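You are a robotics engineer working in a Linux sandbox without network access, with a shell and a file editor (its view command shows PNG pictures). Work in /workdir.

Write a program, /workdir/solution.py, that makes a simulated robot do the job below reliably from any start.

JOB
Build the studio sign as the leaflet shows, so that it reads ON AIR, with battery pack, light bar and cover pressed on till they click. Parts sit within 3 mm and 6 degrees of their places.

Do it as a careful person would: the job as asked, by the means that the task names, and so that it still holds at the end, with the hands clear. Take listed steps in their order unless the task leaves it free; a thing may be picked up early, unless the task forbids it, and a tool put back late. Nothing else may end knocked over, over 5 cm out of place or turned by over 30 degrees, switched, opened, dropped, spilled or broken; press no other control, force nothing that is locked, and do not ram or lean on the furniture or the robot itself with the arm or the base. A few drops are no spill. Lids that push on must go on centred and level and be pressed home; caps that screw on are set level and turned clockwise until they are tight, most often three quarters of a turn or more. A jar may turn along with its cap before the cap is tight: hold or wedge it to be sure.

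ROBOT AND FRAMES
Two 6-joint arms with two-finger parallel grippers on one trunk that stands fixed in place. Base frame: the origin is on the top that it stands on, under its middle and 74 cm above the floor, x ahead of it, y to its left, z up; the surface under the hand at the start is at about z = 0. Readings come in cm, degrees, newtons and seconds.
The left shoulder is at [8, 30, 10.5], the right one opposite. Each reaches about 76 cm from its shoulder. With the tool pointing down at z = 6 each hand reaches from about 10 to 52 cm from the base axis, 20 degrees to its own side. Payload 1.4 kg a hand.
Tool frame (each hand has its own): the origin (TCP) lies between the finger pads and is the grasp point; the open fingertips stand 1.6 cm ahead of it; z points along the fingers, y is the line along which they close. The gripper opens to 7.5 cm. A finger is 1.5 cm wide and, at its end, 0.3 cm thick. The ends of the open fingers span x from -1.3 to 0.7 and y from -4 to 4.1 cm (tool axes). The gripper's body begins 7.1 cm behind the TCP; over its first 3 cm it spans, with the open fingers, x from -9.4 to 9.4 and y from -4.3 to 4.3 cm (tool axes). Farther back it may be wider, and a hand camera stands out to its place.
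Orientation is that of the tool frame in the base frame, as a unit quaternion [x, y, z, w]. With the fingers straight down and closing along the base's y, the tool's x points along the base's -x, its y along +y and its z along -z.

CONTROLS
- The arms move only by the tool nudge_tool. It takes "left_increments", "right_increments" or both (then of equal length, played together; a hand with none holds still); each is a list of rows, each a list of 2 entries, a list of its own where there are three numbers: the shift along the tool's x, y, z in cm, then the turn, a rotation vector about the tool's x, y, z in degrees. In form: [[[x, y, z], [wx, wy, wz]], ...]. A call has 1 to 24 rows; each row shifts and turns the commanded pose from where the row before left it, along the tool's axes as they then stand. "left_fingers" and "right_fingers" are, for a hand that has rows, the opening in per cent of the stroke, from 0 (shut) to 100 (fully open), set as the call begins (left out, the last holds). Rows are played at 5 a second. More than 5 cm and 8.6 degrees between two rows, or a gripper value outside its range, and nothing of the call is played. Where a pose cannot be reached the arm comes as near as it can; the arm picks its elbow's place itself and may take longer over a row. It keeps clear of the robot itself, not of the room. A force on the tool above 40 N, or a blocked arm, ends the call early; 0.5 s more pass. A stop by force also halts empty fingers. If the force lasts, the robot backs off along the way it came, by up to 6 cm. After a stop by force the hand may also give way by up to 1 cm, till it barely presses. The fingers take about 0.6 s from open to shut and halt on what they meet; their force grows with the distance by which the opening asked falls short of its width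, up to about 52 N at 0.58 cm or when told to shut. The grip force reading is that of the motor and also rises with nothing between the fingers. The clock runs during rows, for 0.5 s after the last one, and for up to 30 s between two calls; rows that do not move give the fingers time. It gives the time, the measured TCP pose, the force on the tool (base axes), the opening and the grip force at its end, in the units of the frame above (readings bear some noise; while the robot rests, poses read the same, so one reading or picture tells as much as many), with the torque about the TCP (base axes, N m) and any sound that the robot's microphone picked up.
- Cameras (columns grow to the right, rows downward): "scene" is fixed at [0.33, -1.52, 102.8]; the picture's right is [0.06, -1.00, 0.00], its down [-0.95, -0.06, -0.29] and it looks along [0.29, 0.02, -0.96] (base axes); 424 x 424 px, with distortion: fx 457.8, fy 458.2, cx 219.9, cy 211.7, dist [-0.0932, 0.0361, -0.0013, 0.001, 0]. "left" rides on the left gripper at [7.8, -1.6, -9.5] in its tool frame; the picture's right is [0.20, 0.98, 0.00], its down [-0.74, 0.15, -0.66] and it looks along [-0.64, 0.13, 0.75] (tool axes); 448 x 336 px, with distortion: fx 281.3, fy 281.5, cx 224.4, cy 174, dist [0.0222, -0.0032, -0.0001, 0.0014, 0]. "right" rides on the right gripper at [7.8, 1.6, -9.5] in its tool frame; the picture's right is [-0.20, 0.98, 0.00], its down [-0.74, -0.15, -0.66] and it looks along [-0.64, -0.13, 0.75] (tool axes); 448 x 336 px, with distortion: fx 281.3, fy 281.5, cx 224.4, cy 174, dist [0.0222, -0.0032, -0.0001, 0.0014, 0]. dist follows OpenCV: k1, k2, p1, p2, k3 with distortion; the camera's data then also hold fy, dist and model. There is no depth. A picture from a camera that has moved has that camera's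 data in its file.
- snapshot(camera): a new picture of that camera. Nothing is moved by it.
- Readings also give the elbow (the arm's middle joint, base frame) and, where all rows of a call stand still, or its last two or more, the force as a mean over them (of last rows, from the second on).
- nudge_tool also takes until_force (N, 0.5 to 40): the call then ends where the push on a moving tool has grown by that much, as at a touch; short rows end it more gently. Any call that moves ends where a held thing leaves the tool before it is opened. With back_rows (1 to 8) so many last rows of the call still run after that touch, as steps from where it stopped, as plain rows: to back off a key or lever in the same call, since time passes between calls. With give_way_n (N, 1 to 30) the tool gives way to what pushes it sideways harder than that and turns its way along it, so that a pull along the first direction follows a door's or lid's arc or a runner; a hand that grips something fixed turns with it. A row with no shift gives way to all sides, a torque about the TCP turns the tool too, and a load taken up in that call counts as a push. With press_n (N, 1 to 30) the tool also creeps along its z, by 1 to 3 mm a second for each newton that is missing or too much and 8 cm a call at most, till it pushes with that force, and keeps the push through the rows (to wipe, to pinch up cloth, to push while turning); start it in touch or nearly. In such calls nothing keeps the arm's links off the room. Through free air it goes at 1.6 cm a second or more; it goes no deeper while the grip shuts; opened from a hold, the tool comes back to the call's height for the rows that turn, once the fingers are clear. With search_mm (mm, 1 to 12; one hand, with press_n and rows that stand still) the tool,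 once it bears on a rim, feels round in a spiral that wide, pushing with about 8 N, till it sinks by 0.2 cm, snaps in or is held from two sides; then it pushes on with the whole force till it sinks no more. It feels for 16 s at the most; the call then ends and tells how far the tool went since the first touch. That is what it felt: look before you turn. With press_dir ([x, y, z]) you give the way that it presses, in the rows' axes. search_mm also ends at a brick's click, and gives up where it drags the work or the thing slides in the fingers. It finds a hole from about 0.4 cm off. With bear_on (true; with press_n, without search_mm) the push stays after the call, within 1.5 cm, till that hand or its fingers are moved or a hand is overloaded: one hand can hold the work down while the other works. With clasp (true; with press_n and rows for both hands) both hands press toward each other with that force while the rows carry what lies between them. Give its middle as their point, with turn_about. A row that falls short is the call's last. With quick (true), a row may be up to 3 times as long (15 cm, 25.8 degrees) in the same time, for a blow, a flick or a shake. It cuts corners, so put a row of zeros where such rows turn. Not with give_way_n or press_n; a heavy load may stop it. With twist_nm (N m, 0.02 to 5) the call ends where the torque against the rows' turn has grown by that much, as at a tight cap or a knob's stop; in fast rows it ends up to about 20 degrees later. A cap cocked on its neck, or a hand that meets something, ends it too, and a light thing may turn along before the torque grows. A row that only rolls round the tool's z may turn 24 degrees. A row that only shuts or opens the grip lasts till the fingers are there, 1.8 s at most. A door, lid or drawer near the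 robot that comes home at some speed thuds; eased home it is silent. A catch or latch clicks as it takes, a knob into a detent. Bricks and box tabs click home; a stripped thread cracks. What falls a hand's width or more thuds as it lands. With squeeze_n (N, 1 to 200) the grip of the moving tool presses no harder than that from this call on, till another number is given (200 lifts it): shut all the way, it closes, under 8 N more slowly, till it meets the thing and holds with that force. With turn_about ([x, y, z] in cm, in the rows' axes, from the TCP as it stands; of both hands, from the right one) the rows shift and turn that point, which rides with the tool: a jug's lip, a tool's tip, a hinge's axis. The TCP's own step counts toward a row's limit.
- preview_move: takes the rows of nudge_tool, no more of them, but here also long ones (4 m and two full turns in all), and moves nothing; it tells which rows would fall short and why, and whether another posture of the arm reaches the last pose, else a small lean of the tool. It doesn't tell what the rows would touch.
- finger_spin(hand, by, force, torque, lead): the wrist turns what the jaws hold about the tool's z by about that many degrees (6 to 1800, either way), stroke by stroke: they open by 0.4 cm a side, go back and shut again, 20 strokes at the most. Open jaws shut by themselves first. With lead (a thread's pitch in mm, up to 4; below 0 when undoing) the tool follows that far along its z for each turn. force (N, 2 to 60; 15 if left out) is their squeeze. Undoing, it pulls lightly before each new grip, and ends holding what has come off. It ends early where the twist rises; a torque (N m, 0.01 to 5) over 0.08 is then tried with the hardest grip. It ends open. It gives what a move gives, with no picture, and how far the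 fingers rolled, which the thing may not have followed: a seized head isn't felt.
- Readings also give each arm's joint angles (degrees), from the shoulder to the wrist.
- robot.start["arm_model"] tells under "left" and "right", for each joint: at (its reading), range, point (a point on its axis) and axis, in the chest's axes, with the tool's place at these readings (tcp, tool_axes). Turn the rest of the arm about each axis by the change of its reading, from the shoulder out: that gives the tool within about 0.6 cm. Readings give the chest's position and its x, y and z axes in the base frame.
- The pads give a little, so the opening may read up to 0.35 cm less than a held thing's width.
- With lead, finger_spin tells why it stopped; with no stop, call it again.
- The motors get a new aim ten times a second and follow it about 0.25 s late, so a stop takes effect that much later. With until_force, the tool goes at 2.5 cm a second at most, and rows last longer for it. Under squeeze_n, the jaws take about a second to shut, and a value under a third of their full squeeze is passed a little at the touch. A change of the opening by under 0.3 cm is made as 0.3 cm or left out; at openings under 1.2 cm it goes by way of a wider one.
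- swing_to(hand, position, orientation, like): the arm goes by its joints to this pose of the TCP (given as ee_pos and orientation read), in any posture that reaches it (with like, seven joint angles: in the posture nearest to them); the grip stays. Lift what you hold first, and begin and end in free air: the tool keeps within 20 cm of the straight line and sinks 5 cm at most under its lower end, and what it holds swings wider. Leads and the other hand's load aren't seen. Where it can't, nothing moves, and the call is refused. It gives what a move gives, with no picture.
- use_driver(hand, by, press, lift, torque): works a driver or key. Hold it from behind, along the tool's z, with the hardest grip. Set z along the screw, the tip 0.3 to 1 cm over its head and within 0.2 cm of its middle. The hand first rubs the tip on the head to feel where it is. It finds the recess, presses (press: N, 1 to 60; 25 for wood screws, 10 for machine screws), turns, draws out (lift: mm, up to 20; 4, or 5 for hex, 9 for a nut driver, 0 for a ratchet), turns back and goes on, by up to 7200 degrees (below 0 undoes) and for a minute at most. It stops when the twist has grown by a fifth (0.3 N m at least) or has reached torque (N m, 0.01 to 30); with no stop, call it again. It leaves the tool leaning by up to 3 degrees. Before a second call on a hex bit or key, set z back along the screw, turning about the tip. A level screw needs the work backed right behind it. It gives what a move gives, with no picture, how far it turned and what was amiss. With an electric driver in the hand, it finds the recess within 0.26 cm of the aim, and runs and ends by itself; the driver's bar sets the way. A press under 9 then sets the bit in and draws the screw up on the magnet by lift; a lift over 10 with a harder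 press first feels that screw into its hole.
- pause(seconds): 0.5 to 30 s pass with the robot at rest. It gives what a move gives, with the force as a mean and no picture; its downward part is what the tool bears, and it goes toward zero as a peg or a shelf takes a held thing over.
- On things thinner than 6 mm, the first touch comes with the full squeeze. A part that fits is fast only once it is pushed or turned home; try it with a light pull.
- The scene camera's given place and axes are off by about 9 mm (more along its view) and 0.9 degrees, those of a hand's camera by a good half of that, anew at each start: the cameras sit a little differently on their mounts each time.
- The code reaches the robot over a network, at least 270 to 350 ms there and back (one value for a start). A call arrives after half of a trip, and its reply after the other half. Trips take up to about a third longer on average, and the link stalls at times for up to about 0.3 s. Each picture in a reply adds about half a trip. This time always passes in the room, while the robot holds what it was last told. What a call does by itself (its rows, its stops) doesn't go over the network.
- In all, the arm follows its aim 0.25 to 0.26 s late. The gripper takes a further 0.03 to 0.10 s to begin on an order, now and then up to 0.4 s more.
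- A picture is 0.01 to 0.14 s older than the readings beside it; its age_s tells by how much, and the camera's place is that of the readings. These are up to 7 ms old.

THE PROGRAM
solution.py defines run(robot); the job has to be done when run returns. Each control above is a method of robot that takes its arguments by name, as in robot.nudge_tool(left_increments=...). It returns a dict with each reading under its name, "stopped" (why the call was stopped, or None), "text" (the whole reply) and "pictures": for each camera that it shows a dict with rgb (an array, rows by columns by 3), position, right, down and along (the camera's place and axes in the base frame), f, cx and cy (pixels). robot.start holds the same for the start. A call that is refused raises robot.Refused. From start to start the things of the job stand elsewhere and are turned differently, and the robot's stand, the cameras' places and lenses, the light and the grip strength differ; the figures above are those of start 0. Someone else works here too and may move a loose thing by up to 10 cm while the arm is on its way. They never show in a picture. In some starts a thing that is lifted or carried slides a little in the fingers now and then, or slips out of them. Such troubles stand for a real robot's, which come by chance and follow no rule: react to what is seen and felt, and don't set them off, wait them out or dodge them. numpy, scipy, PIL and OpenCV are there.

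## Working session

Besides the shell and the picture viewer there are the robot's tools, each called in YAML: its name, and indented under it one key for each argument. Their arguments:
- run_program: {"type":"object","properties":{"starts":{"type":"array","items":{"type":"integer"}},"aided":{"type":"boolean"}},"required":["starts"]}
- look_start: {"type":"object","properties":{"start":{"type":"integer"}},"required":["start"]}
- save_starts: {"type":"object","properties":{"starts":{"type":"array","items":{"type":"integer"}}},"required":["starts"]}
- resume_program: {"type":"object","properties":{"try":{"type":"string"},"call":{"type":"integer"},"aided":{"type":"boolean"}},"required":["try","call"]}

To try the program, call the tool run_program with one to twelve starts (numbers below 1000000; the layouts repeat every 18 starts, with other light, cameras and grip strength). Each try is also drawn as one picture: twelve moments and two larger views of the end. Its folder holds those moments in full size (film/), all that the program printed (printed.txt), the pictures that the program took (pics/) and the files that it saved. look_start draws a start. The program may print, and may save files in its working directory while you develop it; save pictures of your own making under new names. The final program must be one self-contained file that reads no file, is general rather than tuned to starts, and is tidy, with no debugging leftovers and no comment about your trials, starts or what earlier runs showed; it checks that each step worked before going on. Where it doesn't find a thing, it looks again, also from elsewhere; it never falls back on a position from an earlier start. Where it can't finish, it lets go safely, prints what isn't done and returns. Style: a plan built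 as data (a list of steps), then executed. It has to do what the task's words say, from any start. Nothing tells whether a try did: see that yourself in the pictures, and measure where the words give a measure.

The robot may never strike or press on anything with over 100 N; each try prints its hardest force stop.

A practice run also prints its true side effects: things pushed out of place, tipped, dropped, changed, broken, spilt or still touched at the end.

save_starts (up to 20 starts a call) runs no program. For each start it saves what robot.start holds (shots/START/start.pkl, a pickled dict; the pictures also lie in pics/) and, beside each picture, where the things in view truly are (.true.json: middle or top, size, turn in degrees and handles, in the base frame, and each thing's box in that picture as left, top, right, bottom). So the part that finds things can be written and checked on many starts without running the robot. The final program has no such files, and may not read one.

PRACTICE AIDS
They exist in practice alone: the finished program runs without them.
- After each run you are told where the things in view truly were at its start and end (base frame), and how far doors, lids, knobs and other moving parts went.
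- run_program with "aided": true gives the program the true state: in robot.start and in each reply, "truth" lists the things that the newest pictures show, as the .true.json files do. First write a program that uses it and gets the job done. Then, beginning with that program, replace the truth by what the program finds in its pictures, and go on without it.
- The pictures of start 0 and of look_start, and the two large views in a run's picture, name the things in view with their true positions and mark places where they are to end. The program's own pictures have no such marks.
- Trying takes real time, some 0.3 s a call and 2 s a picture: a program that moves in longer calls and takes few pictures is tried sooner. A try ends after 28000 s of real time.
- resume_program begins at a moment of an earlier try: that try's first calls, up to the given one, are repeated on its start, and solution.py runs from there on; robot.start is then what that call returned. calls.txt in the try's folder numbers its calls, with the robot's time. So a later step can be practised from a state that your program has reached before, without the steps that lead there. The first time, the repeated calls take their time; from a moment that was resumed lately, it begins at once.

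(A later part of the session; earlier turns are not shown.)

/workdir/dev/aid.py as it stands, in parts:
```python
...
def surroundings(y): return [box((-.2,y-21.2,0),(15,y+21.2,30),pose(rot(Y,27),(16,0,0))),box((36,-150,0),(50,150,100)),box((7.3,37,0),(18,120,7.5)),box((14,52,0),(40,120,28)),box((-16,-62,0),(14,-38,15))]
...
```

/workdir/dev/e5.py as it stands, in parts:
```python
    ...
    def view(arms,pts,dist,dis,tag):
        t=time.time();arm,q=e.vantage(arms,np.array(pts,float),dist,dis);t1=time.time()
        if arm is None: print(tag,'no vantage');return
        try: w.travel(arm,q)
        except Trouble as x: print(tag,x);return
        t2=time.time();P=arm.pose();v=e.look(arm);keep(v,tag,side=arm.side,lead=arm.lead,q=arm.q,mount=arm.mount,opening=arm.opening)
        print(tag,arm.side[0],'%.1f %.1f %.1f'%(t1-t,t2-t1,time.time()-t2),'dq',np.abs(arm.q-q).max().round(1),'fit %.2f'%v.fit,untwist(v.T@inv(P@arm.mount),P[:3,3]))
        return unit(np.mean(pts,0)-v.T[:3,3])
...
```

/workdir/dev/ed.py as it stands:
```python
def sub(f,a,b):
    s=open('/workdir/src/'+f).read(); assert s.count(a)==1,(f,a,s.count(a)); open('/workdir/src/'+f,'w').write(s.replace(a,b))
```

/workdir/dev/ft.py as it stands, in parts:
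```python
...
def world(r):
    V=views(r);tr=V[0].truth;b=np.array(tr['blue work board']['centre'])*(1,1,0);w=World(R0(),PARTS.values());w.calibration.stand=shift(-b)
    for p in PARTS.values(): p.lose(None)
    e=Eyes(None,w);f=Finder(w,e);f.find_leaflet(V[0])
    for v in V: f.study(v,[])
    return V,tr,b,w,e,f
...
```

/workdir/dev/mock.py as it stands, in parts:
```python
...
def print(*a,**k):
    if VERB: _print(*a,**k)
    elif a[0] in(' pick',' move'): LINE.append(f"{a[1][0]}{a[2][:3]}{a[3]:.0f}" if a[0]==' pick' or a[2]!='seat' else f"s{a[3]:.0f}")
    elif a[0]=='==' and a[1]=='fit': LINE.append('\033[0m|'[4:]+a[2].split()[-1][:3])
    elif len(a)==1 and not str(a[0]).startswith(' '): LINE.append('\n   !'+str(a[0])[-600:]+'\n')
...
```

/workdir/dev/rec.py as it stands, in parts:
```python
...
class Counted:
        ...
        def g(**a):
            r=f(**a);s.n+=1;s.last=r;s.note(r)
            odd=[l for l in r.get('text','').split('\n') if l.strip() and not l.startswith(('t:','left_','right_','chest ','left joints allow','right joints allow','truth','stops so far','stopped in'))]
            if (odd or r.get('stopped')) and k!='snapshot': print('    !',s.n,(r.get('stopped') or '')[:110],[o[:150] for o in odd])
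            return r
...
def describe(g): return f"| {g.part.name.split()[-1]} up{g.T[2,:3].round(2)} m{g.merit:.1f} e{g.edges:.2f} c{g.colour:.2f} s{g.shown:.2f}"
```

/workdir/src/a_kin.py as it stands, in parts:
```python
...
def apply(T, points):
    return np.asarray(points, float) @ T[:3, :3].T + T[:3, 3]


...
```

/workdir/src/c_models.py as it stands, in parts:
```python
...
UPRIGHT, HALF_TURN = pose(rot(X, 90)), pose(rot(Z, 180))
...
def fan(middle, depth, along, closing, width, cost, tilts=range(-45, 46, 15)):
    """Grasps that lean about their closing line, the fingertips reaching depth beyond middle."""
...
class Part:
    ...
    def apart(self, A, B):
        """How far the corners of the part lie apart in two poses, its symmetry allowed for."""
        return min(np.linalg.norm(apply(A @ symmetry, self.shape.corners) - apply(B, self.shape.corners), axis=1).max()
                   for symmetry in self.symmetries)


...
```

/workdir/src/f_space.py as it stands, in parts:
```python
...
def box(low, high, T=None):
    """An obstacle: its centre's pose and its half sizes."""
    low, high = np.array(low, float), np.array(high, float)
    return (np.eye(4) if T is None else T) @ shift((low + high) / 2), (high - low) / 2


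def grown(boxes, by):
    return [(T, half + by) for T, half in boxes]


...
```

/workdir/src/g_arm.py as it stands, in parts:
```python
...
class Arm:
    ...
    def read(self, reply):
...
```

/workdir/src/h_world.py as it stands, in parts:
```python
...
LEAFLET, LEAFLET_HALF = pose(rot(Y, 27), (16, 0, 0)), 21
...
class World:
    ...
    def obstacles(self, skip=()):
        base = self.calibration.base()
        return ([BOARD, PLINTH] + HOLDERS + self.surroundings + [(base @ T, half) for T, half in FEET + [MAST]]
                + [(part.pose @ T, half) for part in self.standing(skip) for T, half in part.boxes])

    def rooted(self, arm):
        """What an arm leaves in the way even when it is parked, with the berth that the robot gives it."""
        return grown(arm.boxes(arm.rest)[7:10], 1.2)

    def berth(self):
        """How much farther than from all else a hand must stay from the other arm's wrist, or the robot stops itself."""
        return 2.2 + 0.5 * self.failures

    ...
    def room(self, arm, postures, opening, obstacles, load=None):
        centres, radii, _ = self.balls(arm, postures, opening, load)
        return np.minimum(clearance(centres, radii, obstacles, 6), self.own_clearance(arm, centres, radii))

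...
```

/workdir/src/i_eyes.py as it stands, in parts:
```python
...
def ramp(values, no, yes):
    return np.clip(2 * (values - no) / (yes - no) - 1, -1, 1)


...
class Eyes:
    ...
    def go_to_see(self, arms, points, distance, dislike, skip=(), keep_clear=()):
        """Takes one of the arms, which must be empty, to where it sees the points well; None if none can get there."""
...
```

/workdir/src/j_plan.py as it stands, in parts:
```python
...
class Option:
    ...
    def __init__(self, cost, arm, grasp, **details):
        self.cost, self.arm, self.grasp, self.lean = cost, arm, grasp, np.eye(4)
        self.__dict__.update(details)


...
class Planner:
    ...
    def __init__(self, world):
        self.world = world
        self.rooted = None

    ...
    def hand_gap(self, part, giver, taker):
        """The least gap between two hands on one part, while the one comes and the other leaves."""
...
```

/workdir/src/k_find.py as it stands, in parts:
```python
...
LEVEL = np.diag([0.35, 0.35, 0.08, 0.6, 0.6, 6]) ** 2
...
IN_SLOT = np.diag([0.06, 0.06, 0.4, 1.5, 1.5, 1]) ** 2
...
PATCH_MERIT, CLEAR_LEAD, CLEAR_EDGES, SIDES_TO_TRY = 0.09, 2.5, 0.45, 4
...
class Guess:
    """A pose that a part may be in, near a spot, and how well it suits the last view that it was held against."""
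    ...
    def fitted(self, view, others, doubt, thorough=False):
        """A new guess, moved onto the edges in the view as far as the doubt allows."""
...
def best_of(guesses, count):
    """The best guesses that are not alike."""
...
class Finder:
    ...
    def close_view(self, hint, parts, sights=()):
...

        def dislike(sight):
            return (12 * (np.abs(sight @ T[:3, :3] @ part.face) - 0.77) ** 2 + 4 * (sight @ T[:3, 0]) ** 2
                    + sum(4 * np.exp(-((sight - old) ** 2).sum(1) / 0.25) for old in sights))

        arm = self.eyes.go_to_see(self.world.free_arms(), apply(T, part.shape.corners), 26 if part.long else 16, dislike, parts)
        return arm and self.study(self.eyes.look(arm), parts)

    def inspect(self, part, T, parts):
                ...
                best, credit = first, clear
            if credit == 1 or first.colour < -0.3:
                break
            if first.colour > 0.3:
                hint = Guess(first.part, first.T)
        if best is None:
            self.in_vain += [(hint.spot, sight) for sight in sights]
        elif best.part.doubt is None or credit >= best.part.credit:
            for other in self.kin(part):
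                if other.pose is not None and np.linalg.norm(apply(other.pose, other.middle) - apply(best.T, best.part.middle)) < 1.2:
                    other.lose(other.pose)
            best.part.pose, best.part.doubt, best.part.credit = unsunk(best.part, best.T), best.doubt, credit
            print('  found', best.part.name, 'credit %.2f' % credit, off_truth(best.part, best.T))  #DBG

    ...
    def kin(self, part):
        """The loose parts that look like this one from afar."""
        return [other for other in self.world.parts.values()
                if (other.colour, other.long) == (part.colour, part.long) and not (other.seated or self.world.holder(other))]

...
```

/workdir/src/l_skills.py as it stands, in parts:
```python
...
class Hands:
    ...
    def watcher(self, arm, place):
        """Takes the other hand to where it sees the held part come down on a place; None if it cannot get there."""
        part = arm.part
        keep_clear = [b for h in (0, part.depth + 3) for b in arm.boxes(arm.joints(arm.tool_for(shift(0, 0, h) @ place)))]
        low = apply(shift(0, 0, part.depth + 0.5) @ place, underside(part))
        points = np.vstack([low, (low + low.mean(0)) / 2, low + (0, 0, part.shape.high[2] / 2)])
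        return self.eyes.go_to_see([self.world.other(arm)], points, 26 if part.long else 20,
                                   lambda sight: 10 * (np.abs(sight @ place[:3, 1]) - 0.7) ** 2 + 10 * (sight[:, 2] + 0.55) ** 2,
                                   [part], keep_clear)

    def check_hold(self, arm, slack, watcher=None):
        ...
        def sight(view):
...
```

```bash
cd /workdir; grep -n "\.edge\b\|hand_gap\|counts" src/*.py; awk 'length>128 && !/#DBG/ {print FILENAME": "FNR": "$0}' src/*.py; sed -n 1,300p src/d_view.py
```

```text
src/b_shapes.py:78:    def __init__(self, prisms, step, marks=(), counts=None):
src/b_shapes.py:83:        self.counts = np.maximum(1, np.round(length / step)).astype(int) if counts is None else counts
src/b_shapes.py:84:        which = np.repeat(np.arange(len(edges)), self.counts)
src/b_shapes.py:85:        along = np.concatenate([(np.arange(n) + 0.5) / n for n in self.counts])
src/b_shapes.py:90:        self.edge = which
src/j_plan.py:156:    def hand_gap(self, part, giver, taker):
src/j_plan.py:203:            between = self.hand_gap(part, giver, taker)
src/j_plan.py:222:                        or any(self.hand_gap(part, option, taker) > 0.6 for taker in takers)):
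src/k_find.py:50:    The metal bar mirrors what is round it, so only its upper face counts.
src/k_find.py:197:        """The middles of the patches of the parts' colour that nothing known accounts for, the largest first."""
src/c_models.py: 99:         self.pokes = fan(shape.high[2] * Z, 0, -Z, Y, 0, 0, (-15, 0, 15)) + fan(shape.high[2] * Z, 0, -Z, Y, 0, 3, (-30, 30, 45))
src/d_view.py: 249:             crowd += np.linalg.solve((weight @ outer).reshape(-1, 6, 6) + prior, ((weight * miss) @ J - pull)[..., None])[..., 0]
src/i_eyes.py: 226:             obstacles = self.world.obstacles() + self.world.rooted(self.world.other(arm)) + grown(keep_clear, self.world.berth())
src/j_plan.py: 175:             if all(self.world.room(o.arm, q, o.grasp.width + 2, obstacles + other + grown(other[-1:], self.world.berth() - 1)).min() > 2.5
src/k_find.py: 146:         if len(kept) < count and all(guess.part is not other.part or guess.part.apart(guess.T, other.T) > 1.2 for other in kept):
src/k_find.py: 170:         grey = np.minimum.reduce([ramp(warm, 0.18, 0.36), ramp(warm - 0.25 * on_board, 0.8, 0.66), ramp(abs(green), 0.16, 0.08)])
src/k_find.py: 194:         self.world.surroundings.append(box((-0.3, likely.min() - LEAFLET_HALF, 0), (15, likely.max() + LEAFLET_HALF, 30), LEAFLET))
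src/k_find.py: 255:             clear = min(1, first.edges / CLEAR_EDGES, (first.merit - max([guess.merit for guess in rest], default=0)) / CLEAR_LEAD)
src/k_find.py: 268:                 if other.pose is not None and np.linalg.norm(apply(other.pose, other.middle) - apply(best.T, best.part.middle)) < 1.2:
src/k_find.py: 277:         guess = best_of([Guess(part, part.pose).fitted(view, others, part.doubt + LEVEL / 2, wide) for wide in (True, False)], 1)[0]
src/k_find.py: 294:             guess, *rest = best_of([Guess(part, seat @ turn).fitted(view, others, IN_SLOT, True) for turn in (np.eye(4), HALF_TURN)], 2)
src/l_skills.py: 33:                                    lambda sight: 10 * (np.abs(sight @ place[:3, 1]) - 0.7) ** 2 + 10 * (sight[:, 2] + 0.55) ** 2,
src/n_job.py: 27: TRIES = {"wake": 5, "survey": 5, "calibrate": 4, "find": 2, "fit": 12, "latch": 4, "check": 5, "turn_over": 5, "recheck": 2, "park": 4}


# ---------------------------------------------------------------- pictures

HEADINGS = 12


class View:
    """An undistorted picture with the pose of its camera (x right, y down, z along)."""

    def __init__(self, picture, camera):
        self.camera, self.f = camera, float(picture["f"])
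        self.centre = np.array([picture["cx"], picture["cy"]], float)
        lens = np.array([[self.f, 0, picture["cx"]], [0, picture.get("fy", self.f), picture["cy"]], [0, 0, 1]])
        ideal = np.array([[self.f, 0, picture["cx"]], [0, self.f, picture["cy"]], [0, 0, 1]])
        rgb = np.asarray(picture["rgb"], np.float32)
        self.size = rgb.shape[1::-1]
        maps = cv2.initUndistortRectifyMap(lens, np.array(picture.get("dist", [0] * 5), float), None, ideal,
                                           self.size, cv2.CV_32FC1)
        self.rgb = cv2.GaussianBlur(cv2.remap(rgb, *maps, cv2.INTER_CUBIC, borderMode=cv2.BORDER_REPLICATE), (0, 0), 0.6)
        self.rgb = np.maximum(self.rgb, 0)
        tone = 25 * np.log(self.rgb + 40)
        grey = tone.mean(2, keepdims=True)
        self.tone = grey + 2 * cv2.GaussianBlur(tone - grey, (0, 0), 0.5)
        self.frame = (maps[0] > 2) & (maps[0] < self.size[0] - 3) & (maps[1] > 2) & (maps[1] < self.size[1] - 3)
        self.frame[[0, 1, -2, -1]] = False
        self.frame[:, [0, 1, -2, -1]] = False
        self.free = self.frame
        u, _, v = np.linalg.svd(np.column_stack([picture["right"], picture["down"], picture["along"]]))
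        self.T = pose(u @ v, picture["position"])
        self.ridge_maps, self.arm, self.fit = {}, None, 0

    def project(self, points):
        local = (np.asarray(points, float) - self.T[:3, 3]) @ self.T[:3, :3]
        depth = local[..., 2:]
        return np.where(depth > 1, self.centre + self.f * local[..., :2] / np.maximum(depth, 1), -1e4)

    def rays(self, pixels):
        flat = (np.asarray(pixels, float) - self.centre) / self.f
        return np.concatenate([flat, np.ones_like(flat[..., :1])], -1) @ self.T[:3, :3].T

    def at_height(self, pixels, z):
        rays = self.rays(pixels)
        return self.T[:3, 3] + rays * ((z - self.T[2, 3]) / np.minimum(rays[..., 2:], -1e-3))

    def lookup(self, image, pixels, *layer):
        """Nearest pixels of an image; its border stands for all that lies outside."""
        u = np.clip(np.rint(pixels[..., 0]), 0, self.size[0] - 1).astype(np.intp)
        v = np.clip(np.rint(pixels[..., 1]), 0, self.size[1] - 1).astype(np.intp)
        return image[(v, u, *layer)]

    def sees(self, points):
        return self.lookup(self.free, self.project(points))

    def ridges(self, spread):
        """For each of HEADINGS normals, how near every pixel lies to an edge with that normal (0 to 1)."""
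        if spread not in self.ridge_maps:
            gx = cv2.Sobel(self.tone, cv2.CV_32F, 1, 0, scale=1 / 8)
            gy = cv2.Sobel(self.tone, cv2.CV_32F, 0, 1, scale=1 / 8)
            xx, xy, yy = [cv2.GaussianBlur((a * b).sum(2), (0, 0), 0.6) for a, b in ((gx, gx), (gx, gy), (gy, gy))]
            strength = np.sqrt(np.hypot(xx - yy, 2 * xy))
            angle = 0.5 * np.arctan2(2 * xy, xx - yy)
            u, v = np.meshgrid(*[np.arange(n, dtype=np.float32) for n in self.size])
            crest = self.free & (strength > 0.7)
            for s in (-1, 1):
                crest &= strength >= cv2.remap(strength, u + s * np.cos(angle), v + s * np.sin(angle), cv2.INTER_LINEAR)
            weight = crest * np.minimum(1, strength / 2.5)
            maps = []
            for k in range(HEADINGS):
                off = np.abs((angle - k * np.pi / HEADINGS + np.pi / 2) % np.pi - np.pi / 2)
                layer = (weight * np.clip(1.8 - off / 0.25, 0, 1)).astype(np.float32)
                maps.append(np.minimum(1, cv2.GaussianBlur(layer, (0, 0), spread) * 2.5 * spread))
            self.ridge_maps[spread] = np.array(maps)
        return self.ridge_maps[spread]

    def steps(self, pixels, normals, reach):
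        """The colour steps along each normal, at every half pixel within reach: exact offset and strength (0 for none)."""
        offsets = np.arange(-reach - 1.5, reach + 1.51, 0.5)
        line = pixels[:, None] + offsets[:, None] * normals[:, None]
        sideways = (normals[:, ::-1] * (1, -1))[:, None]
        profile = sum(cv2.remap(self.tone, (line + k * sideways).astype(np.float32), None, cv2.INTER_LINEAR,
                                borderMode=cv2.BORDER_REPLICATE) for k in (-1, 0, 1)) / 3
        slope = np.linalg.norm(profile[:, 4:] + profile[:, 3:-1] - profile[:, 1:-3] - profile[:, :-4], axis=2) / 3
        before, middle, after = slope[:, :-2], slope[:, 1:-1], slope[:, 2:]
        crest = (middle >= before) & (middle > after) & (middle > 0.55) & self.lookup(self.free, line[:, 3:-3])
        fine = 0.25 * (before - after) / np.minimum(before - 2 * middle + after, -1e-6)
        return offsets[3:-3] + np.clip(fine, -0.3, 0.3), crest * middle


def likeliest_steps(offsets, strengths, expected, reach):
    """For each expected offset, the likeliest step of every line: its offset and how far to trust it."""
    order = np.argsort(-strengths, axis=1)[:, :8]
    offsets, strengths = [np.take_along_axis(a, order, 1) for a in (offsets, strengths)]
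    near = np.exp(-0.5 * ((offsets[:, None] - np.reshape(expected, (-1, 1))) / (0.6 * reach)) ** 2)
    best = (near * (strengths / (strengths + 2))[:, None]).argmax(2)
    return np.take_along_axis(offsets, best, 1), np.minimum(1, np.take_along_axis(strengths, best, 1) / 2.5)


def agreement(miss, trust):
    return trust * np.exp(-0.5 * (miss / 0.8) ** 2)


def visible_edges(view, shape, T, others=()):
    """Indices of the shape's edge samples that the view shows; others are (shape, pose) pairs that may hide them."""
    eye = view.T[:3, 3]
    ray = apply(inv(T), eye) - shape.points
    ray /= np.linalg.norm(ray, axis=1, keepdims=True)
    a, b = (ray * shape.face_a).sum(1), (ray * shape.face_b).sum(1)
    keep = np.where(shape.sharp, np.maximum(a, b) > 0.02, a * b <= 0) & (np.abs((ray * shape.tangents).sum(1)) < 0.97)
    points = apply(T, shape.points)
    index = np.flatnonzero(keep & view.sees(points))
    for other, place in [(shape, T), *others]:
        if len(index):
            index = index[~other.hides(place, points[index], eye)]
    return index


def outline(view, points, tangents):
    """Pixels of edge points and the edges' normals in the picture."""
    pixels = view.project(points)
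    along = view.project(points + 0.02 * tangents) - pixels
    along /= np.linalg.norm(along, axis=-1, keepdims=True) + 1e-12
    return pixels, along[..., ::-1] * (1, -1)


def pixel_jacobian(view, points, normals, pivot):
    """How far edge points move along their normals (pixels) for a shift (cm) and a turn (degrees) about pivot."""
    local = (points - view.T[:3, 3]) @ view.T[:3, :3]
    slope = np.column_stack([normals, -(normals * local[:, :2]).sum(1) / local[:, 2]]) * (view.f / local[:, 2:])
    slope = slope @ view.T[:3, :3].T
    return np.hstack([slope, np.radians(np.cross(points - pivot, slope))])


def edge_evidence(view, points, tangents, reach, pivot):
    """Normal equations for moving the edges onto the picture's steps, and which samples lie on one already."""
    if len(points) == 0:
        return np.zeros((6, 6)), np.zeros(6), np.zeros(0)
    pixels, normals = outline(view, points, tangents)
    miss, trust = [a[:, 0] for a in likeliest_steps(*view.steps(pixels, normals, reach), 0, reach)]
    weight = trust / (1 + (miss / (0.3 * reach)) ** 2) ** 2
    J = pixel_jacobian(view, points, normals, pivot)
    return J.T @ (J * weight[:, None]), J.T @ (weight * miss), agreement(miss, trust)


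def edge_samples(views, shape, T, others=(), motion=np.eye(4)):
    """For each view, the points and tangents of the edges (shape at T) that it shows once the shape has made the motion."""
    found = []
    for view in views:
        index = visible_edges(view, shape, motion @ T, others)
        found.append((view, apply(T, shape.points[index]), shape.tangents[index] @ T[:3, :3].T))
    return found


def moved(samples, motion):
    return [(view, apply(motion, points), tangents @ motion[:3, :3].T) for view, points, tangents in samples]


def fit_motion(samples, pivot, covariance, reaches, motion=np.eye(4)):
    """The likeliest motion that lays edge samples on their pictures' steps, its normal equations and each sample's fit."""
    prior = np.linalg.inv(covariance)
    for reach in reaches:
        evidence = [edge_evidence(*sample, reach, pivot) for sample in moved(samples, motion)]
        H, g = sum(e[0] for e in evidence), sum(e[1] for e in evidence)
        so_far = untwist(motion, pivot)
        motion = twist(np.linalg.solve(H + prior, g - prior @ so_far), pivot) @ motion
    return motion, H, g + H @ so_far, np.concatenate([e[2] for e in evidence])


def twists(steps, pivot):
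    """The motions of many steps at once."""
    motions = np.tile(np.eye(4), (len(steps), 1, 1))
    motions[:, :3, :3] = Rotation.from_rotvec(steps[:, 3:], degrees=True).as_matrix()
    motions[:, :3, 3] = steps[:, :3] + pivot - motions[:, :3, :3] @ pivot
    return motions


def ridge_score(view, points, tangents, motions, spread):
    """Mean edge response of the points under each of many small motions."""
    _, normals = outline(view, points, tangents)
    heading = np.rint(np.arctan2(normals[:, 1], normals[:, 0]) / np.pi * HEADINGS).astype(np.intp) % HEADINGS
    points = np.vstack([points.T, np.ones(len(points))]).astype(np.float32)
    scores = []
    for some in np.array_split(motions, 1 + len(motions) // 2000):
        local = (inv(view.T) @ some)[:, :3].astype(np.float32) @ points
        scale = view.f / np.maximum(local[:, 2], 1)
        u = np.clip(local[:, 0] * scale + float(view.centre[0] + 0.5), 0, view.size[0] - 1).astype(np.intp)
        v = np.clip(local[:, 1] * scale + float(view.centre[1] + 0.5), 0, view.size[1] - 1).astype(np.intp)
        scores.append(view.ridges(spread)[heading, v, u].mean(1))
    return np.concatenate(scores)


def likely_motions(samples, pivot, covariance, pixels):
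    """Searches the motions that the covariance allows, up to about so many pixels; gives the best few and the grid's step."""
    samples = [(view, p[::1 + len(p) // 250], t[::1 + len(p) // 250]) for view, p, t in samples if len(p)]
    root = np.linalg.cholesky(covariance)
    J = np.vstack([pixel_jacobian(view, p, outline(view, p, t)[1], pivot) for view, p, t in samples]) @ root
    _, sigma, axes = np.linalg.svd(J / math.sqrt(len(J)), full_matrices=False)
    sigma = np.maximum(sigma, 1e-9)
    reach = np.minimum(3.4 * sigma, pixels)
    step = 1.5
    while np.prod(2 * (reach // step) + 1) > 160000:
        step *= 1.1
    grid = lattice(*[np.arange(-(r // step), r // step + 1) for r in reach])
    grid = grid[np.linalg.norm(grid * step / reach, axis=1) <= 1]
    motions = twists((grid * step / sigma) @ axes @ root.T, pivot)
    score = sum(len(p) * ridge_score(view, p, t, motions, round(step)) for view, p, t in samples) / len(J)
    score -= 0.003 * ((grid * step / sigma) ** 2).sum(1)
    best = []
    while len(best) < 4 + step and score.max() > -1:
        best.append(motions[score.argmax()])
        score[np.abs(grid - grid[score.argmax()]).max(1) <= 1] = -1
    return best, step


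def slid_motions(samples, motion, covariance):
    """Long edges fit anywhere along themselves: gives the motions slid along them that suit the other edges best."""
    tangents = np.vstack([t for _, _, t in samples])
    found = []
    for along in np.linalg.eigh(tangents.T @ tangents)[1].T[1:]:
        across = moved([(view, p[keep], t[keep]) for view, p, t in samples
                        for keep in [np.abs(t @ along) < 0.8] if keep.any()], motion)
        along = motion[:3, :3] @ along
        reach = min(4.0, 4 * math.sqrt(along @ covariance[:3, :3] @ along))
        slides = np.array([shift(s * along) for s in np.arange(-reach, reach, 0.04)])
        if across and reach > 0.15:
            score = sum(len(p) * ridge_score(view, p, t, slides, 1) for view, p, t in across)
            if np.linalg.norm(slides[score.argmax(), :3, 3]) > 0.1:
                found.append(slides[score.argmax()] @ motion)
    return found


def polished_motion(samples, pivot, covariance, motion, count=300, reach=12):
    """Neighbouring edges offer many fits a pixel or two apart: runs a crowd of linear fits and gives the best."""
    lines = [(view, p, *outline(view, p, t)) for view, p, t in moved(samples, motion) if len(p)]
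    J = np.vstack([pixel_jacobian(view, p, normals, pivot) for view, p, _, normals in lines])
    steps = [np.vstack(a) for a in zip(*[view.steps(pixels, normals, reach) for view, _, pixels, normals in lines])]
    offsets, trusts = [a.astype(np.float32).ravel() for a in likeliest_steps(*steps, np.arange(-reach, reach + 0.1, 0.5), 2)]
    middles = np.arange(len(J)) * (4 * reach + 1) + 2 * reach
    prior, so_far = np.linalg.inv(covariance), untwist(motion, pivot)
    crowd = np.vstack([np.random.default_rng(len(J)).multivariate_normal(
        np.zeros(6), np.linalg.inv(prior / 2 + J.T @ J / len(J) / pixels ** 2), count // 3) for pixels in (0.4, 0.8, 1.4)])
    J, outer = J.astype(np.float32), (J[:, :, None] * J[:, None]).reshape(-1, 36).astype(np.float32)
    for scale in (1.6, 1.3, 1.0, 0.8, 0.7, 0.7, None):
        slid = crowd.astype(np.float32) @ J.T
        index = middles + np.clip(np.rint(2 * slid), -2 * reach, 2 * reach).astype(np.intp)
        miss, trust, pull = offsets[index] - slid, trusts[index], (crowd + so_far) @ prior
        if scale:
            weight = trust / (1 + (miss / scale) ** 2) ** 2
            crowd += np.linalg.solve((weight @ outer).reshape(-1, 6, 6) + prior, ((weight * miss) @ J - pull)[..., None])[..., 0]
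    return twist(crowd[(agreement(miss, trust).sum(1) - 0.5 * (pull * (crowd + so_far)).sum(1)).argmax()], pivot) @ motion


def match_edges(sampler, pivot, covariance):
    """The motion that best lays a model on its pictures, and the samples with their fit (0 to 1).

    The sampler gives the edges that show after a motion. A coarse search is followed by finer ones round its result.
    """
    prior = np.linalg.inv(covariance)

    def merit(fit):
        step = untwist(fit[0], pivot)
        return fit[3].sum() - 0.5 * step @ prior @ step

    def fitted(starts, reaches):
        return [fit_motion(samples, pivot, covariance, reaches, start) for start in starts]

    motion, samples, coarse = np.eye(4), sampler(np.eye(4)), True
    for pixels in (200, 12, 12, 12, 12):
        if sum(len(points) for _, points, _ in samples) < 12:
            return motion, samples, np.zeros(1)
        best = stay = fitted([motion], (2, 2))[0]
        if coarse:
            starts, step = likely_motions(moved(samples, motion), pivot, covariance, pixels)
            best = max([best] + fitted([start @ motion for start in starts],
                                       [r for r in (8, 8, 6, 6, 4, 4) if r <= 2.7 * step] + [3, 2, 2]), key=merit)
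            coarse = step > 2.5
        best = max([best] + fitted(slid_motions(samples, best[0], covariance), (3, 3, 2, 2)), key=merit)
        best = max([best] + fitted([polished_motion(samples, pivot, covariance, best[0])], (2, 2)), key=merit)
        motion, samples = best[0], sampler(best[0])
        if merit(best) - merit(stay) < 0.01 * len(best[3]) and not coarse:
            break
    motion, _, _, fit = fitted([motion], (2, 2))[0]
    return motion, samples, fit if len(fit) >= 12 else np.zeros(1)


def cover(view, hulls, grow):
    """The pixels covered by convex bodies, each given by its corners."""
    mask = np.zeros(view.size[::-1], np.uint8)
    for hull in hulls:
        hull = np.asarray(hull, float)
        depth = (hull - view.T[:3, 3]) @ view.T[:3, 2] - 1.1
        cuts = [a + (b - a) * da / (da - db) for a, da in zip(hull, depth) for b, db in zip(hull, depth) if da > 0 > db]
        if depth.max() > 0:
            pixels = view.project(np.vstack([hull[depth > 0], *cuts]))
            corners = cv2.convexHull(np.rint(np.clip(pixels, -3e4, 3e4) * 8).astype(np.int32))
            cv2.fillConvexPoly(mask, corners, 1, shift=3)
    return cv2.dilate(mask, cv2.getStructuringElement(cv2.MORPH_ELLIPSE, (2 * grow + 1,) * 2)) > 0
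```

```bash
cd /workdir; cat > /tmp/e.py <<'E'
exec(open('/workdir/dev/ed.py').read())
sub('b_shapes.py','def __init__(self, prisms, step, marks=(), counts=None):','def __init__(self, prisms, step, marks=()):')
sub('b_shapes.py','''        self.counts = np.maximum(1, np.round(length / step)).astype(int) if counts is None else counts
        which = np.repeat(np.arange(len(edges)), self.counts)
        along = np.concatenate([(np.arange(n) + 0.5) / n for n in self.counts])''','''        counts = np.maximum(1, np.round(length / step)).astype(int)
        which = np.repeat(np.arange(len(edges)), counts)
        along = np.concatenate([(np.arange(n) + 0.5) / n for n in counts])''')
sub('b_shapes.py','        self.edge = which\n','')
sub('j_plan.py','def hand_gap(self, part, giver, taker):','def hand_gap(self, giver, taker):')
sub('j_plan.py','self.hand_gap(part, giver, taker)','self.hand_gap(giver, taker)')
sub('j_plan.py','self.hand_gap(part, option, taker)','self.hand_gap(option, taker)')
sub('c_models.py','''        self.pokes = fan(shape.high[2] * Z, 0, -Z, Y, 0, 0, (-15, 0, 15)) + fan(shape.high[2] * Z, 0, -Z, Y, 0, 3, (-30, 30, 45))
''','''        top = shape.high[2] * Z
        self.pokes = fan(top, 0, -Z, Y, 0, 0, (-15, 0, 15)) + fan(top, 0, -Z, Y, 0, 3, (-30, 30, 45))
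''')
sub('d_view.py','''            crowd += np.linalg.solve((weight @ outer).reshape(-1, 6, 6) + prior, ((weight * miss) @ J - pull)[..., None])[..., 0]
''','''            H, g = (weight @ outer).reshape(-1, 6, 6) + prior, (weight * miss) @ J - pull
            crowd += np.linalg.solve(H, g[..., None])[..., 0]
''')
sub('i_eyes.py','''            obstacles = self.world.obstacles() + self.world.rooted(self.world.other(arm)) + grown(keep_clear, self.world.berth())
''','''            obstacles = (self.world.obstacles() + self.world.rooted(self.world.other(arm))
                         + grown(keep_clear, self.world.berth()))
''')
sub('j_plan.py','''            if all(self.world.room(o.arm, q, o.grasp.width + 2, obstacles + other + grown(other[-1:], self.world.berth() - 1)).min() > 2.5
                   for o, q, other in zip((giver, taker), postures, links[::-1])):
''','''            rivals = [other + grown(other[-1:], self.world.berth() - 1) for other in links[::-1]]
            if all(self.world.room(o.arm, q, o.grasp.width + 2, obstacles + rival).min() > 2.5
                   for o, q, rival in zip((giver, taker), postures, rivals)):
''')
sub('k_find.py','''        if len(kept) < count and all(guess.part is not other.part or guess.part.apart(guess.T, other.T) > 1.2 for other in kept):
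''','''        if len(kept) < count and all(guess.part.apart(guess.T, other.T) > 1.2 for other in kept if other.part is guess.part):
''')
sub('k_find.py','''        grey = np.minimum.reduce([ramp(warm, 0.18, 0.36), ramp(warm - 0.25 * on_board, 0.8, 0.66), ramp(abs(green), 0.16, 0.08)])
''','''        grey = np.minimum.reduce([ramp(warm, 0.18, 0.36), ramp(warm - 0.25 * on_board, 0.8, 0.66),
                                  ramp(abs(green), 0.16, 0.08)])
''')
sub('k_find.py','''        self.world.surroundings.append(box((-0.3, likely.min() - LEAFLET_HALF, 0), (15, likely.max() + LEAFLET_HALF, 30), LEAFLET))
''','''        right, left = likely.min() - LEAFLET_HALF, likely.max() + LEAFLET_HALF
        self.world.surroundings.append(box((-0.3, right, 0), (15, left, 30), LEAFLET))
''')
sub('k_find.py','''            clear = min(1, first.edges / CLEAR_EDGES, (first.merit - max([guess.merit for guess in rest], default=0)) / CLEAR_LEAD)
''','''            lead = first.merit - max([guess.merit for guess in rest], default=0)
            clear = min(1, first.edges / CLEAR_EDGES, lead / CLEAR_LEAD)
''')
sub('k_find.py','''            for other in self.kin(part):
                if other.pose is not None and np.linalg.norm(apply(other.pose, other.middle) - apply(best.T, best.part.middle)) < 1.2:
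''','''            spot = apply(best.T, best.part.middle)
            for other in self.kin(part):
                if other.pose is not None and np.linalg.norm(apply(other.pose, other.middle) - spot) < 1.2:
''')
sub('k_find.py','''        guess = best_of([Guess(part, part.pose).fitted(view, others, part.doubt + LEVEL / 2, wide) for wide in (True, False)], 1)[0]
''','''        guesses = [Guess(part, part.pose).fitted(view, others, part.doubt + LEVEL / 2, wide) for wide in (True, False)]
        guess = best_of(guesses, 1)[0]
''')
sub('k_find.py','''            guess, *rest = best_of([Guess(part, seat @ turn).fitted(view, others, IN_SLOT, True) for turn in (np.eye(4), HALF_TURN)], 2)
            print('  confirm', view.arm.side, '%.2f' % view.fit, *[describe(g) for g in (guess, *rest)],''','''            guesses = [Guess(part, seat @ turn).fitted(view, others, IN_SLOT, True) for turn in (np.eye(4), HALF_TURN)]
            guess = best_of(guesses, 1)[0]
            print('  confirm', view.arm.side, '%.2f' % view.fit, *[describe(g) for g in best_of(guesses, 2)],''')
sub('l_skills.py','''        return self.eyes.go_to_see([self.world.other(arm)], points, 26 if part.long else 20,
                                   lambda sight: 10 * (np.abs(sight @ place[:3, 1]) - 0.7) ** 2 + 10 * (sight[:, 2] + 0.55) ** 2,
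                                   [part], keep_clear)
''','''
        def dislike(sight):
            return 10 * (np.abs(sight @ place[:3, 1]) - 0.7) ** 2 + 10 * (sight[:, 2] + 0.55) ** 2

        return self.eyes.go_to_see([self.world.other(arm)], points, 26 if part.long else 20, dislike, [part], keep_clear)
''')
sub('n_job.py','''"latch": 4, "check": 5, "turn_over": 5, "recheck": 2, "park": 4}''','''"latch": 4, "check": 5,
         "turn_over": 5, "recheck": 2, "park": 4}''')
E
python3 /tmp/e.py; python3 dev/mk.py final; python3 dev/lint.py; python3 dev/mk.py; export OMP_NUM_THREADS=1 OPENBLAS_NUM_THREADS=1; (python3 dev/mock.py 4 > /tmp/m1.txt 2>&1 &) ; python3 dev/mock.py 14 | tail -3; sleep 3; cat /tmp/m1.txt | tail -3; sed -n 136,200p src/i_eyes.py
```

```text
once: []
attrs never read set()
2878 lines; longest [128, 128, 128, 128, 128, 127, 127, 127, 127, 127, 127, 126] over 130: 0
['                print(f"{action} {name}: {trouble}")', '    print("Not done: " + ", ".join(undone) if undone else "The sign is built.")']
[]
[]
calls []
start 14 t 594 calls 199 pics 55 cpu 24 |pac rsea2 s1 |bar lhan14 lhan12 s6 |O rhan11 rhan8 s2 |N lhan17 lhan9 s2 |R lset10 lset8 rsea3 s2 |I lhan13 lhan10 s4 |A lsea4 s2 |pan rsea4 s2 |cov rsea3 s2 |cov 
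start 4 t 601 calls 208 pics 54 cpu 23 |pac rsea2 s1 |bar rhan14 rhan12 s6 |O lhan16 lhan10 s3 |N lset10 lset8 lsea3 s2 |R rset9 rset8 rsea3 s2 |I lsea6 s3 |A lset8 lset7 rsea2 s1 |pan rsea4 s3 |cov rsea4 s3 |cov 
            raise Trouble("the work board is not to be seen")
        given = view.T
        view.T = inv(board) @ given
        eye = view.T[:3, 3]
        along_sight = np.append(eye * math.radians(0.7) * np.linalg.norm(eye[:2]) / eye[2], (0, 0, 0))
        spread = np.diag([1, 1, 0.7, 0.7, 0.7, 1.5]) ** 2 + np.outer(along_sight, along_sight)
        motion, _, fit = self.match_site(view, np.zeros(3), spread)
        view.T = inv(motion) @ view.T
        if fit.mean() < 0.3:
            raise Trouble("the work board is not clearly seen")
        self.scene_pose = view.T
        turn = rot(Z, rotvec(given[:3, :3] @ view.T[:3, :3].T)[2])
        self.world.calibration.stand = inv(pose(turn, (given[:3, 3] - turn @ view.T[:3, 3]) * (1, 1, 0)))
        return view

    def scene(self):
        view = self.picture("scene")
        view.T = self.scene_pose
        return self.hide_arms(view)

    def calibrate_mount(self, arm):
        shots = []
        for opening in (4.5, 2.0, STROKE):
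            arm.fingers(opening)
            shots.append((self.picture(arm.side), arm.opening))
        arm.mount, fit = fit_mount(arm.side, shots)
        return fit

    def look(self, arm):
        """A picture of the arm's camera, placed by the edges of the site, which also calibrates the arm."""
        view = self.picture(arm.side)
        arm.note(inverse(arm.side, view.T @ inv(nominal_mount(arm.side))))
        view.arm = arm
        view.T = arm.pose() @ arm.mount
        view.frame = view.frame & ~gripper_mask(view, arm.mount, arm.opening)
        self.register(self.hide_arms(view))
        return view

    def register(self, view):
        """Learns from the site's edges in a view where its arm really is. A poor match calls for a wider search."""
        arm, calibration = view.arm, self.world.calibration
        pivot, doubt = arm.pose()[:3, 3], calibration.uncertainty(arm.side, arm.q, arm.pose()[:3, 3])
        spread = doubt + SURPRISE
        motion, samples, fit = self.match_site(view, pivot, spread)
        view.fit = 0
        if len(fit) > 250 and fit.mean() < 0.6:
            wider = self.match_site(view, pivot, spread + 25 * SURPRISE)
            if wider[2].mean() > max(0.62, fit.mean() + 0.1):
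                motion, samples, fit = wider
                spread = spread + 25 * SURPRISE
                calibration.forget(arm.side)
        if len(fit) < 20 or fit.mean() < (0.45 if np.trace(doubt[:3, :3]) < 1 else 0.62):
            return
        _, points, tangents = samples[0]
        axis = np.abs(tangents).argmax(1)
        sound = np.array([fit[axis == k].sum() > 3 + 0.33 * (axis == k).sum() for k in range(3)])[axis]
        if sound.sum() >= max(15, len(sound) / 2):
            _, H, g, _ = fit_motion([(view, points[sound], tangents[sound])], pivot, spread, (2, 2), motion)
            calibration.learn(arm.side, arm.q, pivot, H, -g)
            view.T, view.fit = arm.pose() @ arm.mount, fit.mean()

    def fit_part(self, part, place, views, covariance):
        """The pose near place that best suits the views, and how well it does (0 to 1)."""
        others = self.occluders([part])
        views = [self.hide_arms(view, subject=apply(place, part.shape.points)) for view in views]
```

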